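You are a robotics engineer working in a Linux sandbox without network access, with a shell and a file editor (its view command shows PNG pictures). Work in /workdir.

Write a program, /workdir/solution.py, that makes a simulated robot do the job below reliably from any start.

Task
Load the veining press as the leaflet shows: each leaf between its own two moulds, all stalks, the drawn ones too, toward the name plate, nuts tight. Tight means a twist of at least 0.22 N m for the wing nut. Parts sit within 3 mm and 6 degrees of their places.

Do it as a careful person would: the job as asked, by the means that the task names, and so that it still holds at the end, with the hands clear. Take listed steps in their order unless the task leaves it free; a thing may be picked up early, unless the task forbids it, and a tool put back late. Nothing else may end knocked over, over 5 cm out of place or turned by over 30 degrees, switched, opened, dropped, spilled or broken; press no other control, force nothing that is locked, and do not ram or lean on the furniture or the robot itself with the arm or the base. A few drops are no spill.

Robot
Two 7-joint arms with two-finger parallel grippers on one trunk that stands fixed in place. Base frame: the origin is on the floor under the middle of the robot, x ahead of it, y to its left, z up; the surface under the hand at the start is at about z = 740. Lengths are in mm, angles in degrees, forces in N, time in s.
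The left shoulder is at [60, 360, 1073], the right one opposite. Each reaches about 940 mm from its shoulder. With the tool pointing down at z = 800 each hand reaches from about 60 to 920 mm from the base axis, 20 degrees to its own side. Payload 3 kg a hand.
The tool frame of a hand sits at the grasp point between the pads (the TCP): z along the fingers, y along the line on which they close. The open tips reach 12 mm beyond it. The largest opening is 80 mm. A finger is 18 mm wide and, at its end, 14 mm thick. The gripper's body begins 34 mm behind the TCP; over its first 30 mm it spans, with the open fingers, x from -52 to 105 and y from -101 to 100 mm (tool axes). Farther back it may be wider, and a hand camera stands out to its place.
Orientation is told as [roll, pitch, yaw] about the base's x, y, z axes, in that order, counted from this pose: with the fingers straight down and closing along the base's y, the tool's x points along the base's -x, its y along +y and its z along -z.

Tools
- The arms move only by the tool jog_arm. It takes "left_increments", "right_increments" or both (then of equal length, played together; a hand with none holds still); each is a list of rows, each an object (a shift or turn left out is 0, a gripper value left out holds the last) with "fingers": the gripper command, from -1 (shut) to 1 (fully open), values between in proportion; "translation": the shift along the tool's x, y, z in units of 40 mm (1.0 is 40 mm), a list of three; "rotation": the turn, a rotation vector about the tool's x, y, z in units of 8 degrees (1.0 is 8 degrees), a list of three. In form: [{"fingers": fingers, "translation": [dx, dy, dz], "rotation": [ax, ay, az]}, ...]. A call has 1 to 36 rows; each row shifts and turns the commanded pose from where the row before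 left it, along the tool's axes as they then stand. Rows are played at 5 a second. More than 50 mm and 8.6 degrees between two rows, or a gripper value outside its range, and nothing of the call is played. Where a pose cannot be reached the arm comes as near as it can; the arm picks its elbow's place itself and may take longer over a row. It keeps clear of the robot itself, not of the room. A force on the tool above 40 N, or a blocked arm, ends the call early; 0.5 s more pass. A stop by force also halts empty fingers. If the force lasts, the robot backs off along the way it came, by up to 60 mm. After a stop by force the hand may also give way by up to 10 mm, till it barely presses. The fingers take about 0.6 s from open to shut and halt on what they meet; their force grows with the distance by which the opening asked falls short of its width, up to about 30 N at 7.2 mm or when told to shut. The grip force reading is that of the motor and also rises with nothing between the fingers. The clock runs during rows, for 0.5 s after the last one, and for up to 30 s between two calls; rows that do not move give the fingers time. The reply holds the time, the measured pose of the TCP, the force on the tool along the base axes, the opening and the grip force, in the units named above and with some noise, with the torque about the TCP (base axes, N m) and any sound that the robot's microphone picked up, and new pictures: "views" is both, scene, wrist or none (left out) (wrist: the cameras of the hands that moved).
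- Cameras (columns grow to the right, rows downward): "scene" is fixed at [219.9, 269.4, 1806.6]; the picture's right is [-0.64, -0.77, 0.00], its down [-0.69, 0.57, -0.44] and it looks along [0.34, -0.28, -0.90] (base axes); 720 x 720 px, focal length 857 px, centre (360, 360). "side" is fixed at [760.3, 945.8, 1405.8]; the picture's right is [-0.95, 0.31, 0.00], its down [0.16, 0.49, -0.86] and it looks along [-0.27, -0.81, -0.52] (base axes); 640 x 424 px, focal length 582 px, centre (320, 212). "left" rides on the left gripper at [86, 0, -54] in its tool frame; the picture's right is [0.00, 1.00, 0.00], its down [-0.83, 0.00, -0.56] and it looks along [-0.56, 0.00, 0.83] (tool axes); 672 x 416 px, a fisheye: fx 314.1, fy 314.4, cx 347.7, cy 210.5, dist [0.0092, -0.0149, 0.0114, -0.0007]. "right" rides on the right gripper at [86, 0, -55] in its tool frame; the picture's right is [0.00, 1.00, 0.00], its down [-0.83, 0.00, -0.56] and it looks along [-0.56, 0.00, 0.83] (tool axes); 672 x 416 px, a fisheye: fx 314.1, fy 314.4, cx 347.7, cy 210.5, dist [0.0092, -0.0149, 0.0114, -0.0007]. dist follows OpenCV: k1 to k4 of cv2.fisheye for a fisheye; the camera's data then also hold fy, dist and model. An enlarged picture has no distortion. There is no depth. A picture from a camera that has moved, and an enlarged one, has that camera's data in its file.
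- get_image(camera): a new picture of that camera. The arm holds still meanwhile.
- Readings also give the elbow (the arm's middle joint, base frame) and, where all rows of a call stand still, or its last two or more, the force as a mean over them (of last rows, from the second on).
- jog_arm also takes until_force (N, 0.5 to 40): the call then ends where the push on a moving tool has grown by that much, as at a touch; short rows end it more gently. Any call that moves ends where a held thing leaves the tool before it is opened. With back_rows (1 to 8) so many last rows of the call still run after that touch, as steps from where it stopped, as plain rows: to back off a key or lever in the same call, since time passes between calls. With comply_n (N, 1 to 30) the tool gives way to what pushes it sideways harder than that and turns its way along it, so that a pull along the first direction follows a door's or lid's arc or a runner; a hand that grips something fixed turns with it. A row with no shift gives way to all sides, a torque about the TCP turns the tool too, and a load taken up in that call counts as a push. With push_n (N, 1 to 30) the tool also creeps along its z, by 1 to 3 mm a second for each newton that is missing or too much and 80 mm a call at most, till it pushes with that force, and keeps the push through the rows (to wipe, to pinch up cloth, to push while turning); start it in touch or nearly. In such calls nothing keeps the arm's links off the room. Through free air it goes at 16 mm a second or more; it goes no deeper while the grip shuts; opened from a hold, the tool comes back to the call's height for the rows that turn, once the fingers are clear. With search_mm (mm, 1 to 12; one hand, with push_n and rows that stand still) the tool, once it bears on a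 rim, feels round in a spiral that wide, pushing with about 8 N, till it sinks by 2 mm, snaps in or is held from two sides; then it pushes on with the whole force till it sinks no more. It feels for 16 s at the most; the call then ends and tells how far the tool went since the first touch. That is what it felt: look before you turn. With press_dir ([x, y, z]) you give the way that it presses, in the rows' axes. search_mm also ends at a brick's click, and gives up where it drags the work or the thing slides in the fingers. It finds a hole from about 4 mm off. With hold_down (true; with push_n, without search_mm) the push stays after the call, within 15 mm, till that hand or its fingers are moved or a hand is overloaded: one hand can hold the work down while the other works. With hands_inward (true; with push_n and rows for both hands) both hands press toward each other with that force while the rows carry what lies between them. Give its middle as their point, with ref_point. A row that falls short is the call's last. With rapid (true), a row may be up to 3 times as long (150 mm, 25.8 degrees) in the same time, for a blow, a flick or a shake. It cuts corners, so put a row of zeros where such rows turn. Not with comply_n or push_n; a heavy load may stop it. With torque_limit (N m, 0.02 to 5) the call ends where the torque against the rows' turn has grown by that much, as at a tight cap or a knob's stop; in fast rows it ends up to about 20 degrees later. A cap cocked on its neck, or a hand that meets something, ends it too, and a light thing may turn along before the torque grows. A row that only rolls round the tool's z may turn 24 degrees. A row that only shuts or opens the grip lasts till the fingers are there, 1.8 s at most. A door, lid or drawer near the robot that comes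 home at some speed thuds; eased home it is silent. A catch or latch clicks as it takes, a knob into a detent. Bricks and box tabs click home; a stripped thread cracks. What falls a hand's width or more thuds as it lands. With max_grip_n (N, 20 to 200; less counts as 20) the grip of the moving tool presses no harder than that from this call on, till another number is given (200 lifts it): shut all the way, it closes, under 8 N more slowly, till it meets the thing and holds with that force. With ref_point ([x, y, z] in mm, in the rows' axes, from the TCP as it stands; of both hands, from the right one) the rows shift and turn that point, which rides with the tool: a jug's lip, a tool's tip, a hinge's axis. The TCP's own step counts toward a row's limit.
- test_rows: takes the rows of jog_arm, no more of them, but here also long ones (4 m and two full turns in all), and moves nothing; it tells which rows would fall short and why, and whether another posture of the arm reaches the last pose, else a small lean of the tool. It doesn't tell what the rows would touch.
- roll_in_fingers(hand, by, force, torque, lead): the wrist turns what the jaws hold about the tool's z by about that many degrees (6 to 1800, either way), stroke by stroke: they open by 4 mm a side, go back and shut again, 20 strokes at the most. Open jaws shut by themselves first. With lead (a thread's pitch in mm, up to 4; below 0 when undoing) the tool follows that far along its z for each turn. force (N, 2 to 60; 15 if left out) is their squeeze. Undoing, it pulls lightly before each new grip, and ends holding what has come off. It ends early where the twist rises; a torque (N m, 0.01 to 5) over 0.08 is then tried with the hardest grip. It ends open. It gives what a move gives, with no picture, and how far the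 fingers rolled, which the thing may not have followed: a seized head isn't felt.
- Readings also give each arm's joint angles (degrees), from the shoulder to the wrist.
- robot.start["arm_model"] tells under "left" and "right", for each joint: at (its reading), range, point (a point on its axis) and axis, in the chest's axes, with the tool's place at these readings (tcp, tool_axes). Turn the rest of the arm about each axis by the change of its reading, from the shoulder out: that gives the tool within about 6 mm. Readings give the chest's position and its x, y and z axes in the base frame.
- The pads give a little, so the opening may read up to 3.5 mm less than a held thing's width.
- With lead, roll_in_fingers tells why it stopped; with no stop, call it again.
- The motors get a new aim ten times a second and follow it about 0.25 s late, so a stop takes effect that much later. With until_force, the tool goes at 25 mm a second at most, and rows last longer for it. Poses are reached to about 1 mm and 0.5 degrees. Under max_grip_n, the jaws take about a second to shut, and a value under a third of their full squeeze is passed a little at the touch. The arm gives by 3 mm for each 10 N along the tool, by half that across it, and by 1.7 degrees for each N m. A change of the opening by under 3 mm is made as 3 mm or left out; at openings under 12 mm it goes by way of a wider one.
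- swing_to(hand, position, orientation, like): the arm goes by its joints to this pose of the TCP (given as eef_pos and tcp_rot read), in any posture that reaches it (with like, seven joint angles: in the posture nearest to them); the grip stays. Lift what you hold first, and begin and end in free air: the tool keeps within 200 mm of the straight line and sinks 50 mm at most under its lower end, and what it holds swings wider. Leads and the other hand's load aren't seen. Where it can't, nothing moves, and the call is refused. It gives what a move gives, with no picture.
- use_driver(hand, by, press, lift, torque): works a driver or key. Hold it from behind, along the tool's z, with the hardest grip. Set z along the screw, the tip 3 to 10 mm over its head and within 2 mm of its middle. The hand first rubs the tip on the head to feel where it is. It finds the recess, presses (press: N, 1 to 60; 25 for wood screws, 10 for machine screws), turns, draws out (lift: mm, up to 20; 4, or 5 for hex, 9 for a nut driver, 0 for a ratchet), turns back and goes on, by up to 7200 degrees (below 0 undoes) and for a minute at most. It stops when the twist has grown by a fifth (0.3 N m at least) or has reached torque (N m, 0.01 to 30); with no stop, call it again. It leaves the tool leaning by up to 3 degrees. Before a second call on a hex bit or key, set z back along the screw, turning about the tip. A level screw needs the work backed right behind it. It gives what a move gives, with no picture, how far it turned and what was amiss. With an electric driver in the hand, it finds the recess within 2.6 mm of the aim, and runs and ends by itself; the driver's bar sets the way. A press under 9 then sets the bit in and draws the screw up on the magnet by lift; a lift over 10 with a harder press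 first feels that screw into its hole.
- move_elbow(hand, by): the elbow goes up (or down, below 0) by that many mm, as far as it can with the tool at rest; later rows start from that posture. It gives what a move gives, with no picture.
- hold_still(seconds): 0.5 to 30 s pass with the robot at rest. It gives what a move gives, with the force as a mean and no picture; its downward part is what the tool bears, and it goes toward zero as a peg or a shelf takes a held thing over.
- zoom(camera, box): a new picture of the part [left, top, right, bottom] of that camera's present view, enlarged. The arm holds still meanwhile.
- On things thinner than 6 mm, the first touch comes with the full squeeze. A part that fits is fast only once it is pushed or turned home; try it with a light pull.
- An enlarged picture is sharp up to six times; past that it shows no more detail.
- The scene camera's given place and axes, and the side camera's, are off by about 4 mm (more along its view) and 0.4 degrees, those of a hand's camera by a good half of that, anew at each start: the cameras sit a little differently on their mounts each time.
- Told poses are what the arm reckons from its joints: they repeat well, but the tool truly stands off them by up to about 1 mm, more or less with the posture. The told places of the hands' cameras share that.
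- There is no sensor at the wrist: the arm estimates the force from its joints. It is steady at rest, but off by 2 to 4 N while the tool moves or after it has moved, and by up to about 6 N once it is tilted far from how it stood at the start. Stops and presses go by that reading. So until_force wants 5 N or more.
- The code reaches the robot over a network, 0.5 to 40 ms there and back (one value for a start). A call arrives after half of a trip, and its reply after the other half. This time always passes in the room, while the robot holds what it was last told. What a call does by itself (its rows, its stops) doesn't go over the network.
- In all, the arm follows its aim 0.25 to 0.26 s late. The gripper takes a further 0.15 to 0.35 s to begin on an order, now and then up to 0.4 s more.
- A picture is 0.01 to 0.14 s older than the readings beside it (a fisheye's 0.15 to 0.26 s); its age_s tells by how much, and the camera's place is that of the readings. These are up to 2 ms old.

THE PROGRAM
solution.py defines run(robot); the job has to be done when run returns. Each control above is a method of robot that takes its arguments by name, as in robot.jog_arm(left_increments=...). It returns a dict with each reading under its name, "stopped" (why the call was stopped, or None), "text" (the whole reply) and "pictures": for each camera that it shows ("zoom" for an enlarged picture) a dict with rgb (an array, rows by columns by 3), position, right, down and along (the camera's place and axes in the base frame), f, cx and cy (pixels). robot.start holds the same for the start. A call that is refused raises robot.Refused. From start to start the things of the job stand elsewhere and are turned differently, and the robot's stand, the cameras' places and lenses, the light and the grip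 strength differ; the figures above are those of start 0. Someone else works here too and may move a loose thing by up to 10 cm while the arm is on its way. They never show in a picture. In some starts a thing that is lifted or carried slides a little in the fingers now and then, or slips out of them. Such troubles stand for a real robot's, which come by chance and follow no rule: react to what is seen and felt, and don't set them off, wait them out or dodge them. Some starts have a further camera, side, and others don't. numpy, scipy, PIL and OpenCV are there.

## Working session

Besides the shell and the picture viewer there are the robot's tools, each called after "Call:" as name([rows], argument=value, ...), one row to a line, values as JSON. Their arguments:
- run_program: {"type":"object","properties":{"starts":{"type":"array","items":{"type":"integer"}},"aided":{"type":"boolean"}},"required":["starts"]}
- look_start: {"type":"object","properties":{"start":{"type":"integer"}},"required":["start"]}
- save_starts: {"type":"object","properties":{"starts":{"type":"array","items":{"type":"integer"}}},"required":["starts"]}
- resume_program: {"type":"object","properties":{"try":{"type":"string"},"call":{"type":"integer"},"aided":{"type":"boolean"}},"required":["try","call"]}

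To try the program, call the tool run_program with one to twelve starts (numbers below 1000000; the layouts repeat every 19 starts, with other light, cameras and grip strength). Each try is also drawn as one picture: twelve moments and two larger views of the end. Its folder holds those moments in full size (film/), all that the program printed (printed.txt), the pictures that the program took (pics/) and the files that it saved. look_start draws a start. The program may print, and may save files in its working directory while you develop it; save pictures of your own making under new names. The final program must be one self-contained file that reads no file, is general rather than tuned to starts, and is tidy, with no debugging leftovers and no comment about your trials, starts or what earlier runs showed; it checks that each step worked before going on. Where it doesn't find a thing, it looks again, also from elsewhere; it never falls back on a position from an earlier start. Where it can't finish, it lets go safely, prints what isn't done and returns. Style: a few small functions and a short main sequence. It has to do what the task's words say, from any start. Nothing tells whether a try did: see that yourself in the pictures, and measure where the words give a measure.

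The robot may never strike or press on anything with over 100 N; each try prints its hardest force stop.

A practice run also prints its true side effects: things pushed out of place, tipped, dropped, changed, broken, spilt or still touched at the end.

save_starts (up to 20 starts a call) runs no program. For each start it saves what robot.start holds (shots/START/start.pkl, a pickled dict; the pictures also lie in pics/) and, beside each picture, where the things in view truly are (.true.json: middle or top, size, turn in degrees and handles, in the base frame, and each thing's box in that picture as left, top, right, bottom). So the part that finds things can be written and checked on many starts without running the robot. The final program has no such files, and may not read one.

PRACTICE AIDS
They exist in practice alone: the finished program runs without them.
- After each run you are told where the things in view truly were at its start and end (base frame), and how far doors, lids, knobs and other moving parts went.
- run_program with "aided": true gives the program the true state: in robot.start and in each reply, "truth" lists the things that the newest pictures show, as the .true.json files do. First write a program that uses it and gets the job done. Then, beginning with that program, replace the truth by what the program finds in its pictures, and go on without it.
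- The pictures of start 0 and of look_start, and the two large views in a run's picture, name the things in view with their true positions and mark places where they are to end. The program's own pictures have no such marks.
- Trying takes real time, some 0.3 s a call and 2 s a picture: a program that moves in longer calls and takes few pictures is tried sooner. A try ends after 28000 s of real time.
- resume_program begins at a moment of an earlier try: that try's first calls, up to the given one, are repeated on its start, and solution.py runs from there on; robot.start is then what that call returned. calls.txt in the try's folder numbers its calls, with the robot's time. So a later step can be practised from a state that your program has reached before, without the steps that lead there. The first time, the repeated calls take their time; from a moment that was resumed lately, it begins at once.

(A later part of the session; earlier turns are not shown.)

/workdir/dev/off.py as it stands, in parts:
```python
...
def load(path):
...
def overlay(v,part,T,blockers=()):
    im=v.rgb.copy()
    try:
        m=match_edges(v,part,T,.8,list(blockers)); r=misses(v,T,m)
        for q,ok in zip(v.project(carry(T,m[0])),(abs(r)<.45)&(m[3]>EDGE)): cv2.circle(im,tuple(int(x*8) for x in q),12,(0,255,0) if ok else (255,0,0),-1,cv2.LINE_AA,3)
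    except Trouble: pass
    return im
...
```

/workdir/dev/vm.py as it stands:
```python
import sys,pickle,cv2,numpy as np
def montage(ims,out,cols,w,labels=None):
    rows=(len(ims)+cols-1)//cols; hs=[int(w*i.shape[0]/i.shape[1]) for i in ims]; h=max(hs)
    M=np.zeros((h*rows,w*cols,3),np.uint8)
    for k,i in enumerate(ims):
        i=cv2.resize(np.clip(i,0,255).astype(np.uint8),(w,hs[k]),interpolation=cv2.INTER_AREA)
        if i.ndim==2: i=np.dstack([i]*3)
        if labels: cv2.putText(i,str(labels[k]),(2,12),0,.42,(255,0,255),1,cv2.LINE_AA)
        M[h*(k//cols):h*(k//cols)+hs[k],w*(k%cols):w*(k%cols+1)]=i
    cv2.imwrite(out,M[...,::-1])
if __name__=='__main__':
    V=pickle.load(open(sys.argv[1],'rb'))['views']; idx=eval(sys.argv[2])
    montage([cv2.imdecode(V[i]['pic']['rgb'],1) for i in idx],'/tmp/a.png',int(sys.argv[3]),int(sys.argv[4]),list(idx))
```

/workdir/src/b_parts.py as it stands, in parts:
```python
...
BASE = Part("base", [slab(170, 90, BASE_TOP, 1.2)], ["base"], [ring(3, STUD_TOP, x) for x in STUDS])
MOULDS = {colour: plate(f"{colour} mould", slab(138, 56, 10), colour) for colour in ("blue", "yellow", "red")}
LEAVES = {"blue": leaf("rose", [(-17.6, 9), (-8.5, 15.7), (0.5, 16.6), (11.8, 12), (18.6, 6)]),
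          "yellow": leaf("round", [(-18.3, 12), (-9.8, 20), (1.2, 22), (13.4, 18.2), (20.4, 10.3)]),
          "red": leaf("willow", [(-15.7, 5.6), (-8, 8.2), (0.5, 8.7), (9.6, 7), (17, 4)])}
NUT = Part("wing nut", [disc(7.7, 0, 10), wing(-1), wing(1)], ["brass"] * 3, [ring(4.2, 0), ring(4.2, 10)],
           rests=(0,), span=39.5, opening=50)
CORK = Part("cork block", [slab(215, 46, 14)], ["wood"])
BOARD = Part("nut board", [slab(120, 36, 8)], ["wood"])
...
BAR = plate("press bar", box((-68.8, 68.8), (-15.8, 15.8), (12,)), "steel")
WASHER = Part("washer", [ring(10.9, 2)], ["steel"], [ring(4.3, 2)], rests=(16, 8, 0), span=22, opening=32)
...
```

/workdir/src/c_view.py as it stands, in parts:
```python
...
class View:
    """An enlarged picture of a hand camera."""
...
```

Call:
run_program(starts=[2], aided=true)

```text
start 2: the program ran to its end; ended at 728 s after 676 calls; force stops 0; side effects: none; picture: runs/022_start2/film.png
truly, at the start (base frame, mm): veining press base middle [500.0, 162.0, 789.0], turned -6.0 degrees; blue lower mould middle [641.0, 365.0, 745.0], turned -89.0 degrees; wired rose leaf middle [773.0, 54.0, 755.0], turned -86.0 degrees; blue upper mould middle [778.0, -69.0, 745.0], turned -84.0 degrees; yellow lower mould middle [782.0, 357.0, 745.0], turned -81.0 degrees; wired round leaf middle [764.0, 202.0, 755.0], turned -86.0 degrees; yellow upper mould middle [527.0, -26.0, 745.0], turned -101.0 degrees; red lower mould middle [547.0, 317.0, 745.0], turned -85.0 degrees; wired willow leaf middle [768.0, 128.0, 755.0], turned -86.0 degrees; red upper mould middle [649.0, -65.0, 745.0], turned -103.0 degrees; press bar middle [684.0, 129.0, 746.0], turned -90.0 degrees; washer middle [867.0, 343.0, 757.0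], turned -91.0 degrees; washer middle [856.0, -46.0, 757.0], turned -86.0 degrees; wing nut middle [842.0, 282.0, 750.0], turned -96.0 degrees; wing nut middle [861.0, -107.0, 759.0], turned -86.0 degrees; red rose pick middle [777.0, -377.0, 769.0], turned -90.0 degrees
truly, at the end (base frame, mm): veining press base middle [500.0, 161.0, 789.0], turned -6.0 degrees; blue lower mould middle [500.0, 161.0, 763.0], turned -6.0 degrees; wired rose leaf middle [499.0, 141.0, 766.0], turned -5.0 degrees; blue upper mould middle [499.0, 161.0, 773.0], turned -6.0 degrees; yellow lower mould middle [500.0, 161.0, 783.0], turned -6.0 degrees; wired round leaf middle [498.0, 139.0, 786.0], turned -6.0 degrees; yellow upper mould middle [500.0, 161.0, 793.0], turned -6.0 degrees; red lower mould middle [499.0, 161.0, 803.0], turned -6.0 degrees; wired willow leaf middle [497.0, 140.0, 806.0], turned -8.0 degrees; red upper mould middle [499.0, 162.0, 813.0], turned -6.0 degrees; press bar middle [640.0, 376.0, 746.0], turned -6.0 degrees; washer middle [867.0, 343.0, 757.0], turned -91.0 degrees; washer middle [856.0, -46.0, 757.0], turned -86.0 degrees; wing nut middle [842.0, 282.0, 750.0], turned -96.0 degrees; wing nut middle [861.0, -107.0, 759.0], turned -86.0 degrees; cork block middle [786.0, 129.0, 747.0], turned -86.0 degrees
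  0.5 -0.   0.1 -0. ]
[594 622s]   fit red mould v78 q0.89 [499.  161.  807.5] y-5.8 t0.2 d [-0.7 -0.2 -0.2  0.1  0.2  0.1]
[594 622s] ===== stack_plate press bar
[594 622s] candidates press bar [[684, 128], [296, 550], [296, -292], [296, 160]]
[599 632s]   fit press bar v79 q1.00 [683.5 128.8 740.3] y-269.5 t0.1 d [ 0.6  0.7  0.3 -0.1  0.   0.5]
[600 632s] plan 34 grips: left grip [683.4 143.8 754.3] y-89.5 t0.1 w-70 goal [499.7 161.2 817.8] y-186.0 t0.0 w19 lean 0
[605 639s]   fit press bar v80 q0.96 [684.1 128.4 739.6] y-269.6 t0.6 d [-0.4 -0.6 -0.7 -0.   0.5 -0.1]
[610 647s] take press bar w 31.7
[613 651s]   fit base v81 q0.83 [499.5 157.  740.1] y-5.7 t0.0 d [ 0.3 -4.2  0.1  0.  -0.   0.2]
[615 652s]   fit press bar v82 q0.97 [533.8 248.4 875.4] y-186.0 t0.4 d [ 1.2 -0.1  0.9  0.2 -0.5 -0.1]
[620 659s] lower touch 7.4 at [485.4 158.5 852.4]
[622 661s] lower touch 7.3 at [486.9 158.6 852.3]
[624 663s] lower touch 7.2 at [486.5 158.8 852.2]
[626 665s] lower touch 7.3 at [485.3 159.5 852.3]
[628 668s] lower touch 7.4 at [484.8 157.9 852.4]
[630 670s] lower touch 7.2 at [485.8 157.7 852.2]
[632 672s] lower touch 7.4 at [487.1 157.4 852.4]
[634 674s] lower touch 7.3 at [486.8 159.  852.3]
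[636 677s] lower touch 7.1 at [487.2 159.4 852.1]
[638 679s] lower touch 7.1 at [486.2 159.9 852.1]
[640 681s] lower touch 6.9 at [484.5 159.6 851.9]
[642 683s] lower touch 7.0 at [484.7 158.4 852. ]
[644 686s] lower touch 6.8 at [485.5 157.1 851.8]
[646 688s] lower touch 6.6 at [486.4 156.7 851.6]
[648 690s] lower touch 6.5 at [487.7 157.1 851.5]
Setback: the press bar does not go onto the studs
[676 728s]   fit press bar v87 q0.20 [499.5 158.1 817.2] y-5.4 t1.9 d [-0.2  1.1 -0.9 -1.9  0.1  0.3]
Traceback (most recent call last):
  File "solution.py", line 1171, in run
    try: _run(Proxy(robot))
         ~~~~^^^^^^^^^^^^^^
  File "solution.py", line 1099, in run
    insist(bench, *steps[0][1:])
    ~~~~~~^^^^^^^^^^^^^^^^^^^^^^
  File "solution.py", line 1156, in insist
    return _insist(bench,step,*d)
  File "solution.py", line 1079, in insist
    return step(bench, *details)
  File "solution.py", line 978, in stack_plate
    if not (bench.setbacks and seated(bench, part, seat)):
                               ~~~~~~^^^^^^^^^^^^^^^^^^^
  File "solution.py", line 966, in seated
    return (abs(off) < (2, 2, 2.5, 4, 4, 4)).all()
            ^^^^^^^^^^^^^^^^^^^^^^^^^^^^^^^
TypeError: '<' not supported between instances of 'float' and 'tuple'



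.......... END real 582 s
```

```bash
cd /workdir; cut -c1-170 runs/022_start2/printed.txt | head -62; grep "fit base" runs/022_start2/printed.txt | cut -c1-120; grep -c touch runs/022_start2/printed.txt; grep -i "setback\|short\|SOUND" runs/022_start2/printed.txt | cut -c1-200
cat > dev/show.py <<'EOF'
"""usage: show.py run idx-expr cols width : pictures of a traced run with their last fit"""
from off import *
PARTS={p.name:p for p in [BASE,BAR,CORK,BOARD,WASHER,NUT,*MOULDS.values(),*LEAVES.values()]}
def views(run):
    D=pickle.load(open(f'/workdir/runs/{run}/views.pkl','rb')); V=[]
    class Lazy:
        recs=D['views']
        def __len__(s): return len(s.recs)
        def __getitem__(s,i):
            r=s.recs[i]; a=types.SimpleNamespace(side=r['side'],mount_error=r['mount'],table_colour=r['table'],pose=r['pose'],width=r['width'])
            p=dict(r['pic']); p['rgb']=cv2.imdecode(p['rgb'],1); v=View(a,p); v.rgb=p['rgb']; v.rec=r; return v
    return Lazy()
if __name__=='__main__':
    V=views(sys.argv[1]); idx=list(eval(sys.argv[2])); ims=[]; lab=[]
    for i in idx:
        v=V[i]; F=v.rec['fits']
        if F:
            n,T,q,g,b=max(F,key=lambda f:f[2]); ims.append(overlay(v,PARTS[n],T,b)); lab.append(f'{i} {n} {q:.2f}')
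        else: ims.append(v.rgb); lab.append(i)
    montage(ims,'/tmp/a.png',int(sys.argv[3]),int(sys.argv[4]),lab)
EOF
cd dev; python show.py 022_start2 "[73,76,81,82]" 4 490
```

```text
[1 2s] ===== g
[49 58s] calibrate right 8 [-2.03, 1.85, 0.37, -0.15, -0.01, -0.03] [499.3 161.4 740. ] y-186.0 t0.0
[82 100s] calibrate left 8 [2.46, -0.43, -0.38, -0.15, 0.04, -0.2] [499.8 161.3 740. ] y-185.8 t0.0
[82 100s] name_plate_seen 0.03
[82 100s] name_plate_seen 0.42
[85 104s] get_ready press [499.8 161.3 740. ] y-5.8 t0.0 foot [912. 148. 740.]
[85 104s] ===== stack_plate blue mould
[85 104s] candidates blue mould [[640, 364], [776, -68]]
[89 109s]   fit blue mould v21 q1.00 [640.8 364.7 740.6] y-268.7 t0.2 d [-0.3 -0.8  0.6 -0.2  0.1  1.3]
[89 109s] read_mould upper False [640.8 364.7 740.6] y-88.7 t0.2
[90 109s] plan 36 grips: left grip [640.5 379.7 754.6] y-88.7 t0.2 w-91 goal [499.8 161.3 758. ] y-5.8 t0.0 w19 lean 0
[95 117s]   fit blue mould v22 q0.99 [641.4 365.2 741. ] y-88.8 t0.2 d [-0.5  0.5  0.3 -0.2 -0.1 -0. ]
[100 125s] take blue mould w 55.9
[103 129s]   fit base v23 q0.92 [499.8 160.4 740. ] y-5.7 t0.0 d [ 0.1 -0.9 -0.   0.  -0.   0. ]
[105 130s]   fit blue mould v24 q1.00 [533.  247.3 876.6] y-6.0 t0.2 d [ 0.  -0.3  0.2  0.   0.   0. ]
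[120 153s]   fit blue mould v25 q0.82 [500.6 160.9 759. ] y-5.9 t0.5 d [ 0.7  0.6  1.1 -0.5  0.1 -0.2]
[120 153s] ===== lay_leaf rose leaf
[120 153s] candidates rose leaf [[794, 52], [790, 126], [690, 126], [684, 200]]
[125 162s]   fit rose leaf v26 q0.97 [793.4  55.4 754.7] y-86.1 t0.2 d [ 1.7  0.3  0.   0.2 -0.2 -1.1]
[125 162s]   fit rose leaf v26 q0.69 [799.4  52.1 742.4] y-85.6 t0.3 d [ 0.8 -1.7  0.4  0.2 -0.1 -0.6]
[126 162s] plan 28 grips: left grip [743.5  52.  762.6] y-176.1 t0.2 w-152 goal [499.8 160.4 767. ] y-5.7 t0.0 w-66 lean 0
[131 172s]   fit rose leaf v27 q0.98 [792.4  55.6 755.5] y-86.1 t0.4 d [-0.3 -0.9  0.8  0.2  0.   0. ]
[136 179s] take rose leaf w 3.4
[139 184s]   fit base v28 q0.66 [500.6 160.5 739.9] y-5.1 t0.0 d [ 0.8  0.2 -0.1 -0.   0.   0.7]
[141 185s]   fit rose leaf v29 q0.96 [414.8 209.4 882.2] y-5.5 t0.3 d [0.4 0.3 0.8 0.1 0.1 0.1]
[152 199s]   fit rose leaf v30 q0.97 [500.2 160.2 766.5] y-5.0 t0.5 d [-0.4 -0.3  0.6  0.5 -0.1  0. ]
[152 199s] ===== stack_plate blue mould True
[152 199s] candidates blue mould [[776, -68]]
[158 207s]   fit blue mould v31 q0.98 [778.4 -69.6 740.2] y-264.3 t0.4 d [-0.6  0.7  0.2 -0.3  0.2  0.7]
[158 207s] read_mould upper True [778.4 -69.6 740.2] y-84.3 t0.4
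[172 207s] plan 34 grips: none
[204 207s] plan 34 grips: none
Setback: the blue mould is out of reach
[227 237s]   fit blue mould v36 q0.58 [499.9 160.2 770.2] y-6.6 t5.0 d [-0.7 -0.3  2.3  4.7 -1.6 -1.6]
[227 237s] candidates blue mould [[778, -68]]
[231 242s]   fit blue mould v37 q1.00 [777.2 -69.2 739.9] y-264.5 t0.1 d [-0.4 -2.2 -0.1  0.1 -0.   0.5]
[231 242s] read_mould upper True [777.2 -69.2 739.9] y-84.5 t0.1
[232 242s] plan 34 grips: right grip [778.7 -84.1 753.9] y-264.5 t0.1 w-75 goal [500.6 160.5 767.9] y-5.1 t0.0 w-126 lean 0
[237 249s]   fit blue mould v38 q1.00 [777.7 -69.5 739.8] y-84.5 t0.2 d [ 0.4  0.5 -0.1  0.2  0.1 -0. ]
[242 257s] take blue mould w 55.4
[245 261s]   fit base v39 q0.95 [499.7 161.5 739.6] y-5.9 t0.0 d [-1.   0.9 -0.4 -0.   0.  -0.8]
[247 262s]   fit blue mould v40 q0.95 [467.4  72.9 876.8] y-5.2 t0.4 d [-0.3 -0.4  0.6 -0.3  0.1 -0. ]
[262 285s]   fit blue mould v41 q0.79 [499.  160.7 768.4] y-5.9 t1.6 d [-0.6 -0.8  0.7  1.6  0.   0. ]
[262 285s] ===== stack_plate yellow mould
[262 285s] candidates yellow mould [[528, -24], [780, 356]]
[266 290s]   fit yellow mould v42 q1.00 [527.2 -26.1 739.7] y78.6 t0.2 d [-0.  -0.2 -0.3  0.  -0.2 -1.4]
[266 290s] read_mould upper True [527.2 -26.1 739.7] y-101.4 t0.2
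[271 298s]   fit yellow mould v43 q1.00 [781.7 356.7 740.5] y-261.3 t0.1 d [-0.6 -1.6  0.5 -0.   0.1 -1.3]
[271 298s] read_mould upper False [781.7 356.7 740.5] y-81.3 t0.1
[272 298s] plan 36 grips: left grip [779.4 371.6 754.5] y-81.3 t0.1 w-82 goal [499.7 161.5 777.6] y-5.9 t0.0 w19 lean 0
[277 305s]   fit yellow mould v44 q0.99 [781.8 357.1 740.6] y-81.3 t0.1 d [-0.4  0.2  0.1 -0.   0.  -0. ]
[282 314s] take yellow mould w 55.9
[285 318s]   fit base v45 q0.97 [499.8 160.3 739.8] y-5.9 t0.0 d [ 0.2 -1.2 -0.2 -0.  -0.  -0. ]
[287 319s]   fit yellow mould v46 q0.99 [533.4 248.7 876.8] y-6.0 t0.4 d [-0.2 -1.  -0.2 -0.1 -0.1  0.2]
[293 327s] lower touch 4.9 at [484.  162.3 837.3]
[295 329s] lower touch 2.1 at [484.2 162.4 834.5]
[305 345s]   fit yellow mould v47 q0.83 [500.3 160.8 779.1] y-5.8 t0.3 d [ 0.5  0.6  1.3  0.  -0.3  0.2]
[305 345s] ===== lay_leaf round leaf
[305 345s] candidates round leaf [[784, 200], [684, 200], [690, 126], [790, 126]]
[309 352s]   fit round leaf v48 q0.99 [783.5 203.2 754.8] y-86.1 t0.2 d [ 0.8  0.4  0.1  0.2 -0.1 -1.1]
[309 352s]   fit round leaf v48 q0.62 [788.  201.8 742.4] y-85.9 t0.1 d [ 1.  -2.1  0.4  0.1 -0.1 -0.9]
[310 352s] plan 28 grips: left grip [733.5 199.8 762.7] y-176.1 t0.2 w-163 goal [499.8 160.3 786.8] y-5.9 t0.0 w-66 lean 0
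[103 129s]   fit base v23 q0.92 [499.8 160.4 740. ] y-5.7 t0.0 d [ 0.1 -0.9 -0.   0.  -0.   0. ]
[139 184s]   fit base v28 q0.66 [500.6 160.5 739.9] y-5.1 t0.0 d [ 0.8  0.2 -0.1 -0.   0.   0.7]
[245 261s]   fit base v39 q0.95 [499.7 161.5 739.6] y-5.9 t0.0 d [-1.   0.9 -0.4 -0.   0.  -0.8]
[285 318s]   fit base v45 q0.97 [499.8 160.3 739.8] y-5.9 t0.0 d [ 0.2 -1.2 -0.2 -0.  -0.  -0. ]
[323 375s]   fit base v50 q0.62 [500.1 159.3 739.9] y-5.8 t0.0 d [ 0.4 -0.9 -0.1 -0.  -0.   0.2]
[353 413s]   fit base v55 q1.00 [500.  160.3 739.7] y-5.9 t0.0 d [-0.2  1.  -0.3 -0.  -0.  -0.1]
[387 458s]   fit base v60 q0.97 [500.  160.3 739.9] y-5.9 t0.0 d [ 0.   0.  -0.1 -0.  -0.   0. ]
[441 532s]   fit base v65 q0.76 [500.  158.7 740. ] y-5.8 t0.0 d [ 0.2 -1.6 -0.   0.  -0.   0.1]
[578 601s]   fit base v76 q0.90 [499.7 161.2 739.8] y-6.0 t0.0 d [-0.6  2.4 -0.2  0.   0.  -0.2]
[613 651s]   fit base v81 q0.83 [499.5 157.  740.1] y-5.7 t0.0 d [ 0.3 -4.2  0.1  0.  -0.   0.2]
28
Setback: the blue mould is out of reach
[455 549s]   short left [ 6.1  2.7 -2.4  0.4  0.1  1.5] [640.5 -58.6 888.7] y-35.8 t3.6
Setback: the red mould is out of reach
Setback: the press bar does not go onto the studs
    if not (bench.setbacks and seated(bench, part, seat)):
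```

View /tmp/a.png

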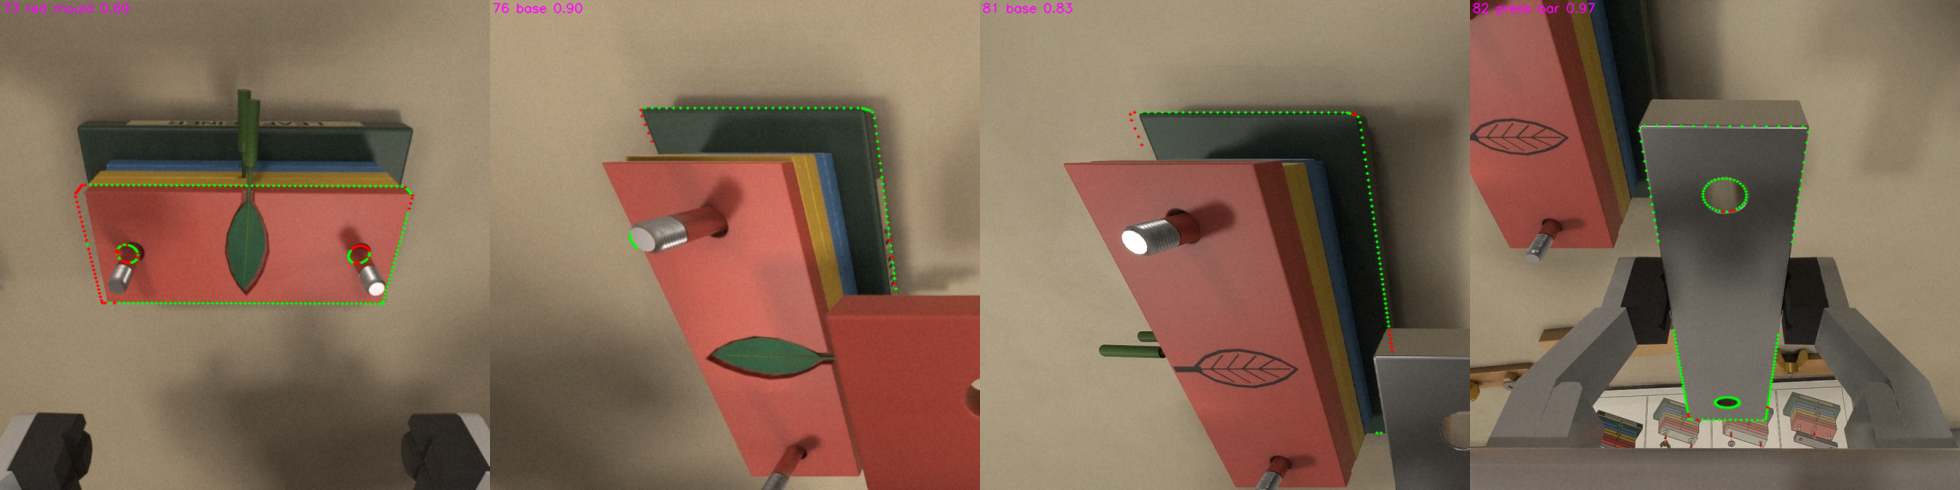

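```bash
cd /workdir && ls && wc -l src/* && cat build.sh && cat src/a_head.py src/b_parts.py src/c_view.py
```

```text
build.sh
dev
pics
runs
shots
solution.py
src
start0
t1.py
t2.py
   91 src/a_head.py
   91 src/b_parts.py
   33 src/c_view.py
   82 src/d_see.py
   54 src/d_spot.py
   56 src/d_tell.py
  124 src/e_arm.py
  196 src/f_bench.py
  222 src/g_handle.py
  154 src/h_steps.py
 1103 total
#!/bin/bash
cd /workdir
cat src/a_head.py src/b_parts.py src/c_view.py src/d_spot.py src/d_see.py src/d_tell.py src/e_arm.py src/f_bench.py src/g_handle.py src/h_steps.py > solution.py
[ "$1" = final ] || cat dev/trace.py >> solution.py
python -c "import solution" && wc -l solution.py
"""Loads the veining press: six moulds with three leaves between them, the bar, washers and nuts.

Poses are 4 x 4 matrices in the base frame, in mm and degrees. A part's own frame lies in the middle
of its underside, x along its length; stalks and the name plate are on its -y side.
"""
from dataclasses import dataclass, field
from functools import lru_cache
from itertools import product

import cv2
import numpy as np
from numpy.linalg import inv, norm
from scipy.spatial import ConvexHull
from scipy.spatial.transform import Rotation


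class Trouble(Exception):
    """A step did not work."""


# ---------------------------------------------------------------- geometry

DOWN = np.diag([-1.0, 1.0, -1.0, 1.0])


def pose(at=(0, 0, 0), yaw=0, pitch=0, roll=0):
    T = np.eye(4)
    T[:3, :3] = Rotation.from_euler("xyz", [roll, pitch, yaw], degrees=True).as_matrix()
    T[:3, 3] = at
    return T


def nudge(x):
    """The pose made of a shift x[:3] and a rotation vector x[3:]."""
    T = np.eye(4)
    T[:3, :3], T[:3, 3] = cv2.Rodrigues(np.radians(x[3:6]))[0], x[:3]
    return T


def step_between(A, B):
    """The shift and rotation vector that lead from A to B, in A's axes."""
    D = inv(A) @ B
    return np.r_[D[:3, 3], Rotation.from_matrix(D[:3, :3]).as_rotvec(degrees=True)]


def carry(T, points):
    return np.asarray(points, float) @ T[:3, :3].T + T[:3, 3]


def raised(T, by):
    return pose((0, 0, by)) @ T


def at_height(T, z):
    return raised(T, z - T[2, 3])


def bearing(v):
    return np.degrees(np.arctan2(v[1], v[0]))


def yaw_of(T):
    return bearing(T[:, 1]) - 90


def tilt_of(T):
    return np.degrees(np.arccos(np.clip(T[2, 2], -1, 1)))


def wrap(angle, middle=0):
    return (angle - middle + 180) % 360 - 180 + middle


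def box(x, y, z):
    return np.array(list(product(x, y, z)), float)


def ring(radius, z, x=0, count=36):
    a = np.arange(count) * 2 * np.pi / count
    return np.c_[x + radius * np.cos(a), radius * np.sin(a), np.full(count, z)]


def grid(xs, ys, z):
    x, y = np.meshgrid(xs, ys)
    return np.dstack([x, y, np.full(x.shape, z)])


def apart(A, B):
    """The level distance between two poses."""
    return norm(A[:2, 3] - B[:2, 3])



# ---------------------------------------------------------------- the things

TABLE = 740.0                   # height of the table top
CARRY = TABLE + 145             # height of the tool between places
AREA = grid(np.arange(280, 980, 2.0), np.arange(-360, 620, 2.0), TABLE)
STUDS, STUD_TOP, PITCH = (-52.0, 52.0), 98.5, 1.25
BASE_TOP, NUT_SEAT = 18.0, 91.0
LEAFLET_SLOPE, LEAFLET_WIDTH = np.tan(np.radians(60)), 420
WRIST_MIDDLE = -45              # middle of the last joint's range
EDGE = 0.03                     # least contrast of an edge

# Redness and yellowness, counted from the table's, and how far they may stray.
TINTS = {"table": (0, 0, 0.13), "steel": (-0.07, -0.11, 0.1), "wood": (0.14, 0.18, 0.13), "brass": (0.3, 0.76, 0.22),
         "base": (-0.24, -0.04, 0.16), "blue": (-0.42, -0.43, 0.3), "yellow": (0.08, 0.6, 0.2),
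         "red": (0.59, -0.03, 0.3), "rose": (-0.51, 0.47, 0.18), "round": (-0.39, 0.73, 0.2),
         "willow": (-0.51, 0.17, 0.22), "stalk": (-0.34, 0.33, 0.3)}


@dataclass(eq=False)
class Part:
    name: str
    solids: list                # convex pieces, each given by its corners
    colours: list               # of the first pieces
    rims: list = field(default_factory=list)      # holes and other round edges
    rests: tuple = (0,)         # heights over the table at which it may lie
    span: float = 0             # width between the fingers
    opening: float = 0          # of the fingers beside it

    @property
    def corners(self):
        return np.vstack(self.solids)

    @property
    def top(self):
        return self.corners[:, 2].max()

    def at(self, T):
        return [carry(T, solid) for solid in self.solids]


def slab(length, width, height, bevel=0.4):
    half = np.array([length, width, height]) / 2
    return np.vstack([box(*np.outer(half - bevel + bevel * axis, (-1, 1))) for axis in np.eye(3)]) + [0, 0, half[2]]


def disc(radius, low, high):
    return np.vstack([ring(radius, low), ring(radius, high)])


def plate(name, solid, colour):
    width, top = 2 * solid[:, 1].max(), solid[:, 2].max()
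    return Part(name, [solid], [colour], [ring(4.65, top, x) for x in STUDS], span=width, opening=width + 6)


def leaf(kind, half_outline):
    blade = np.array([(side * x, y, 0) for y, x in [(-22, 0), *half_outline, (22, 0)] for side in (-1, 1)])
    stalk, wire = carry(pose(roll=90), disc(2.5, 38, 62)), carry(pose(roll=90), disc(1, 20, 39))
    return Part(f"{kind} leaf", [blade, stalk, wire], [kind, "stalk"], rests=(14.7, 2), span=5, opening=22)


def wing(side):
    outline = [(6, 3.5), (11, 4.5), (19.5, 12.5), (20, 18.5), (18, 22), (12.7, 22), (6, 9.5)]
    return np.array([(side * x, y, z) for x, z in outline for y in (-1.75, 1.75)])


BASE = Part("base", [slab(170, 90, BASE_TOP, 1.2)], ["base"], [ring(3, STUD_TOP, x) for x in STUDS])
MOULDS = {colour: plate(f"{colour} mould", slab(138, 56, 10), colour) for colour in ("blue", "yellow", "red")}
LEAVES = {"blue": leaf("rose", [(-17.6, 9), (-8.5, 15.7), (0.5, 16.6), (11.8, 12), (18.6, 6)]),
          "yellow": leaf("round", [(-18.3, 12), (-9.8, 20), (1.2, 22), (13.4, 18.2), (20.4, 10.3)]),
          "red": leaf("willow", [(-15.7, 5.6), (-8, 8.2), (0.5, 8.7), (9.6, 7), (17, 4)])}
NUT = Part("wing nut", [disc(7.7, 0, 10), wing(-1), wing(1)], ["brass"] * 3, [ring(4.2, 0), ring(4.2, 10)],
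           rests=(0,), span=39.5, opening=50)
CORK = Part("cork block", [slab(215, 46, 14)], ["wood"])
BOARD = Part("nut board", [slab(120, 36, 8)], ["wood"])
# The sides of the steel parts mirror their surroundings, so only their top faces are looked for.
BAR = plate("press bar", box((-68.8, 68.8), (-15.8, 15.8), (12,)), "steel")
WASHER = Part("washer", [ring(10.9, 2)], ["steel"], [ring(4.3, 2)], rests=(16, 8, 0), span=22, opening=32)

# The hand in the tool frame: body, motor, camera and wrist.
HAND = [np.vstack([box((-25, 25), (-88, 88), (-34,)), box((-25, 25), (-101, 101), (-45, -110))]),
        box((-52, -25), (-13, 13), (-45, -84)),
        np.array([(x, y, z) for x, z in ((25, -92), (76, -58), (96, -48), (115, -72), (85, -105)) for y in (-24, 24)]),
        box((-50, 50), (-50, 50), (-110, -210)), box((-90, 90), (-90, 90), (-210, -300))]


def fingers(opening):
    """The two fingers in the tool frame."""
    return [np.vstack([box((-half, half), (side * opening / 2, side * (opening / 2 + thick)), (z,))
                       for half, thick, z in ((9, 14, 12), (11, 26, -34))]) for side in (-1, 1)]

# ---------------------------------------------------------------- pictures

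def camera_pose(picture):
    T = np.eye(4)
    T[:3] = np.transpose([picture[k] for k in ("right", "down", "along", "position")])
    return T


class View:
    """An enlarged picture of a hand camera."""

    def __init__(self, arm, picture):
        self.arm, self.told = arm, camera_pose(picture)
        self.focal, self.centre = picture["f"], np.array([picture["cx"], picture["cy"]]) - 0.5
        r, g, b = np.moveaxis(np.log(picture["rgb"].astype(np.float32) + 12), -1, 0)
        self.image = cv2.GaussianBlur(np.dstack([r - g, g - b, (r + g + b) / 5]), (0, 0), 1)
        self.fingers = [carry(arm.pose, f) for f in fingers(arm.width)]

    @property
    def camera(self):
        return self.told @ self.arm.mount_error

    def project(self, points):
        v = carry(inv(self.camera), points)
        return self.centre + self.focal * v[..., :2] / np.maximum(v[..., 2:], 1)

    def sample(self, pixels):
        """Redness, yellowness and brightness at these pixels; NaN outside the picture."""
        return cv2.remap(self.image, pixels.astype(np.float32), None, cv2.INTER_LINEAR, borderValue=[np.nan] * 3)

    def colour(self, points):
        return self.sample(self.project(points)) - self.arm.table_colour
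```

```bash
cd /workdir && cat src/d_spot.py src/d_see.py src/d_tell.py
```

```text
# ---------------------------------------------------------------- finding by colour

def likeness(views, points, colour):
    """How much the pictures show that colour at these points, from 0 to 1; the sharpest counts most."""
    *tint, spread = TINTS[colour]
    total, weight = 0, 1e-9
    for view in views:
        seen = view.colour(points)[..., :2]
        saturation = np.clip(seen @ tint / (norm(tint) ** 2 + 1e-9), 0.72, 1.15)
        off = norm(seen - saturation[..., None] * tint, axis=2)
        sharpness = np.isfinite(off) * (view.focal / norm(points - view.camera[:3, 3], axis=2)) ** 4
        total = total + sharpness * np.nan_to_num(np.clip(1.3 * (1 - off / spread), 0, 1))
        weight = weight + sharpness
    return total / weight


def template(corners):
    """A filter for the mean inside these corners less the mean around them."""
    half = int(abs(corners).max()) + 5
    inside = np.zeros((2 * half + 1,) * 2, np.uint8)
    cv2.fillConvexPoly(inside, np.int32(16 * (corners[hull_of(corners)] + half)), 1, shift=4)
    around = cv2.dilate(inside, cv2.getStructuringElement(cv2.MORPH_ELLIPSE, (7, 7))) - inside
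    return inside / inside.sum() - around / around.sum()


def spot(views, part, area, level):
    """The poses at which the area shows the part's shape and colours best, with their scores."""
    cell, yaws = area[0, 1, 0] - area[0, 0, 0], np.arange(0, 360 if "stalk" in part.colours else 180, 5)
    scores = np.zeros((len(yaws), *area.shape[:2]), np.float32)
    for solid, colour in zip(part.solids, part.colours):
        seen = likeness(views, area * [1, 1, 0] + [0, 0, level + solid[:, 2].max()], colour).astype(np.float32)
        for score, yaw in zip(scores, yaws):
            shape = template(carry(pose(yaw=yaw), solid)[:, :2] / cell) / len(part.colours)
            score += cv2.filter2D(seen, -1, shape, borderType=cv2.BORDER_CONSTANT)
    best, found = scores.max(0), []
    for _ in range(8):
        peak = np.unravel_index(best.argmax(), best.shape)
        found.append((best[peak], pose((*area[peak][:2], level), yaws[scores[:, peak[0], peak[1]].argmax()])))
        apart = abs(carry(inv(found[-1][1]), area)[..., :2]) / np.maximum(np.ptp(part.corners, axis=0)[:2], 40)
        best[apart.max(2) < 0.9] = -1
    return found


def leaflet_foot(views):
    """The middle of the leaflet's lower edge: the nearest long step from table to paper."""
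    paper = cv2.blur(likeness(views, AREA, "steel"), (5, 211), borderType=cv2.BORDER_CONSTANT)
    step = np.roll(paper, -2, 1) - np.roll(paper, 3, 1)
    step[:, :3] = step[:, -2:] = 0
    step[:, (step.max(0) > 0.65 * step.max()).argmax() + 6:] = 0
    if step.max() < 0.25:
        raise Trouble("the leaflet was not found")
    return AREA[np.unravel_index(step.argmax(), step.shape)]

# ---------------------------------------------------------------- measuring by edges

def hull_of(pixels):
    return cv2.convexHull(pixels.astype(np.float32), returnPoints=False)[:, 0]


def covered(pixels, corners, margin):
    """Which pixels lie in the convex hull of the corners, grown by the margin."""
    a = corners[hull_of(corners)]
    side = np.roll(a, -1, 0) - a
    outward = side[:, ::-1] * [1, -1] / (norm(side, axis=1, keepdims=True) + 1e-9)
    return (pixels @ outward.T - (a * outward).sum(1)).max(1) < margin


def outline(view, part, T, blockers):
    """Points on the part's visible edges and the edges' directions, in the part's frame."""
    seen = [view.project(carry(T, solid)) for solid in part.solids]
    hiding = [view.project(solid) for solid in view.fingers + blockers]
    loops = [(solid[hull_of(s)], [o for o in seen if o is not s]) for solid, s in zip(part.solids, seen)]
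    spacing = np.ptp(part.corners, axis=0).max() / 60
    eye = carry(inv(T), view.camera[:3, 3])[2]
    found = []
    for loop, others in loops + [(rim, []) for rim in part.rims if (eye > rim[0, 2]) == (rim[0, 2] > 0)]:
        sides = zip(loop, np.roll(loop, -1, 0) - loop)
        edge = np.array([[*(a + side * (k + 0.5) / count), *(side / norm(side))] for a, side in sides
                         for count in [int(norm(side) / spacing) + 1] for k in range(count)])
        pixels = view.project(carry(T, edge[:, :3]))
        keep = covered(pixels, box((0, view.image.shape[1]), (0, view.image.shape[0]), (0,))[:, :2], -6)
        for corners in others + hiding:
            keep &= ~covered(pixels, corners, 4)
        found.append(edge[keep])
    return np.hsplit(np.vstack(found), 2)


def match_edges(view, part, T, reach, blockers):
    """For each point of the outline the strongest edge within reach: where, across what, how strong."""
    points, along = outline(view, part, T, blockers)
    if len(points) < 12:
        raise Trouble(f"the {part.name} is out of view")
    pixels = view.project(carry(T, points))
    tangent = view.project(carry(T, points + 0.1 * along)) - pixels
    across = tangent[:, ::-1] * [1, -1] / (norm(tangent, axis=1, keepdims=True) + 1e-9)
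    scale = view.focal / carry(inv(view.camera) @ T, points)[:, 2:]
    offsets = np.linspace(-reach, reach, 41)
    probes = pixels[:, None] + (across * scale)[:, None] * offsets[:, None]
    contrast = np.nan_to_num(norm(view.sample(probes + across[:, None]) - view.sample(probes - across[:, None]), axis=2))
    weighed = (np.minimum(contrast, 0.15) + 0.3 * contrast) * np.exp(-0.5 * (offsets / reach) ** 2)
    best, row = weighed.argmax(1), np.arange(len(points))
    near = abs(offsets - offsets[best, None]) * scale < 3
    weight = (contrast * near) ** 4 + 1e-12 * near
    shift = (weight * offsets).sum(1) / weight.sum(1)
    return points, pixels + across * scale * shift[:, None], across / scale, contrast[row, best]


def misses(view, T, matches):
    points, pixels, across, _ = matches
    return ((view.project(carry(T, points)) - pixels) * across).sum(1)


def adjust(residuals, x, slack, tolerance):
    """Least squares that heeds outliers little and expects x to stay within the slack."""
    for _ in range(4):
        r = residuals(x)
        slopes = np.transpose([(residuals(x + 1e-3 * e) - r) / 1e-3 for e in np.eye(len(x))])
        weighed = slopes.T * 20 / (len(r) + 20) / (tolerance ** 2 + r ** 2)
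        x = x - np.linalg.solve(weighed @ slopes + np.diag(1 / np.square(slack)), weighed @ r + x / np.square(slack))
    return x


def fit(views, part, guess, slack, reaches=(5, 3, 1.5, 0.8), blockers=()):
    """Moves the model onto the pictures' edges; returns its pose and the share of its outline that fits."""
    x = np.zeros(6)
    for reach in reaches:
        found = [match_edges(view, part, guess @ nudge(x), reach, list(blockers)) for view in views]
        strong = np.concatenate([m[3] for m in found]) > EDGE

        def residuals(x):
            return np.concatenate([misses(view, guess @ nudge(x), m) for view, m in zip(views, found)])[strong]

        x = adjust(residuals, x, slack, 0.3 * reach)
    return guess @ nudge(x), np.sum(abs(residuals(x)) < 0.45) / len(strong)


# ---------------------------------------------------------------- telling things apart

def line_darkness(view, T, starts, ends):
    """How much darker than their surroundings these lines on a mould's top are."""
    starts, ends = np.array(starts, float), np.array(ends, float)
    across = (ends - starts)[:, ::-1] * [1, -1] / norm(ends - starts, axis=1, keepdims=True)
    flat = np.linspace(starts, ends, 9)[:, None] + np.linspace(-2.5, 2.5, 15)[:, None, None] * across
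    points = carry(T, np.insert(flat, 2, 10, axis=3)).reshape(9, -1, 3)
    profile = view.colour(points)[..., 2].mean(0).reshape(15, -1)
    return np.mean(np.minimum(profile[:3].max(0), profile[-3:].max(0)) - profile[3:-3].min(0))


def read_mould(view, T):
    """The mould's pose with its stalk toward -y, and whether it is the upper one, which has the stalk drawn."""
    roots = np.repeat([(0, y) for y in (-15.7, -8.6, -1.7, 5.2)], 2, axis=0)
    tips = [np.tile([(-spread, 8), (spread, 8)], (4, 1)) for spread in range(5, 19)]
    ways = [T, T @ pose(yaw=180)]
    stalks = np.array([line_darkness(view, way, [(0, -23.5)], [(0, -27)]) for way in ways])
    veins = np.array([max(line_darkness(view, way, roots + 0.3 * t, roots + 0.85 * t) for t in tips) for way in ways])
    marks = stalks + veins
    if not abs(marks[0] - marks[1]) > 0.04:
        raise Trouble("the drawing on a mould cannot be read")
    return ways[marks.argmax()], stalks.max() > 0.16


def name_plate_seen(views, base):
    """How much the middle of the base's -y side differs from its ends; a middling value if it wasn't seen."""
    facing = [view for view in views if carry(inv(base), view.camera[:3, 3])[1] < -80]
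    middle, ends = (carry(base, grid(np.r_[xs, -xs], (-45,), 0) + [[(0, 0, z)] for z in (5, 7, 11, 13)])
                    for xs in (np.arange(2, 45, 3), np.arange(60, 80, 2)))
    contrasts = [norm(np.median(view.colour(middle), (0, 1)) - np.median(view.colour(ends), (0, 1))) for view in facing]
    contrasts = [contrast for contrast in contrasts if contrast >= 0]
    return np.median(contrasts) if contrasts else 0.09


def nut_pose(views, near):
    """The pose of a nut that may lie any way up, and the share of its outline that fits."""
    space = near + box(np.arange(-36, 37, 1.5), np.arange(-36, 37, 1.5), np.arange(-15, 24, 1.5)).reshape(49, -1, 3)
    solid = np.min([likeness([view], space, "brass") for view in views], 0) > 0.4
    if solid.sum() < 100:
        return None, 0
    body = np.vstack([0.85 * piece[::len(piece) // 14] + 0.15 * piece.mean(0) for piece in NUT.solids]) - (0, 0, 10)
    random = np.random.default_rng(0)
    turns, places = Rotation.random(6000, random_state=0), np.tile(space[solid].mean(0), (6000, 1))
    best = []
    for spread in (1, 0.7, 0.5, 0.3):
        points = places[:, None] + np.einsum("tij,pj->tpi", turns.as_matrix(), body)
        order = np.argsort(-sum(likeness([view], points, "brass").mean(1) for view in views))
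        best += [np.block([[turns[k].as_matrix(), places[k][:, None]], [0, 0, 0, 1]]) for k in order[:3]]
        kept = np.repeat(order[:300], 20)
        turns = Rotation.from_rotvec(random.normal(0, 0.15 * spread, (6000, 3))) * turns[kept]
        places = places[kept] + random.normal(0, 2 * spread, (6000, 3))
    fits = [fit(views, NUT, T @ pose((0, 0, -10)), (9, 9, 9, 40, 40, 40), (3, 2, 1.2, 0.8)) for T in best]
    return max(fits, key=lambda found: found[1])
```

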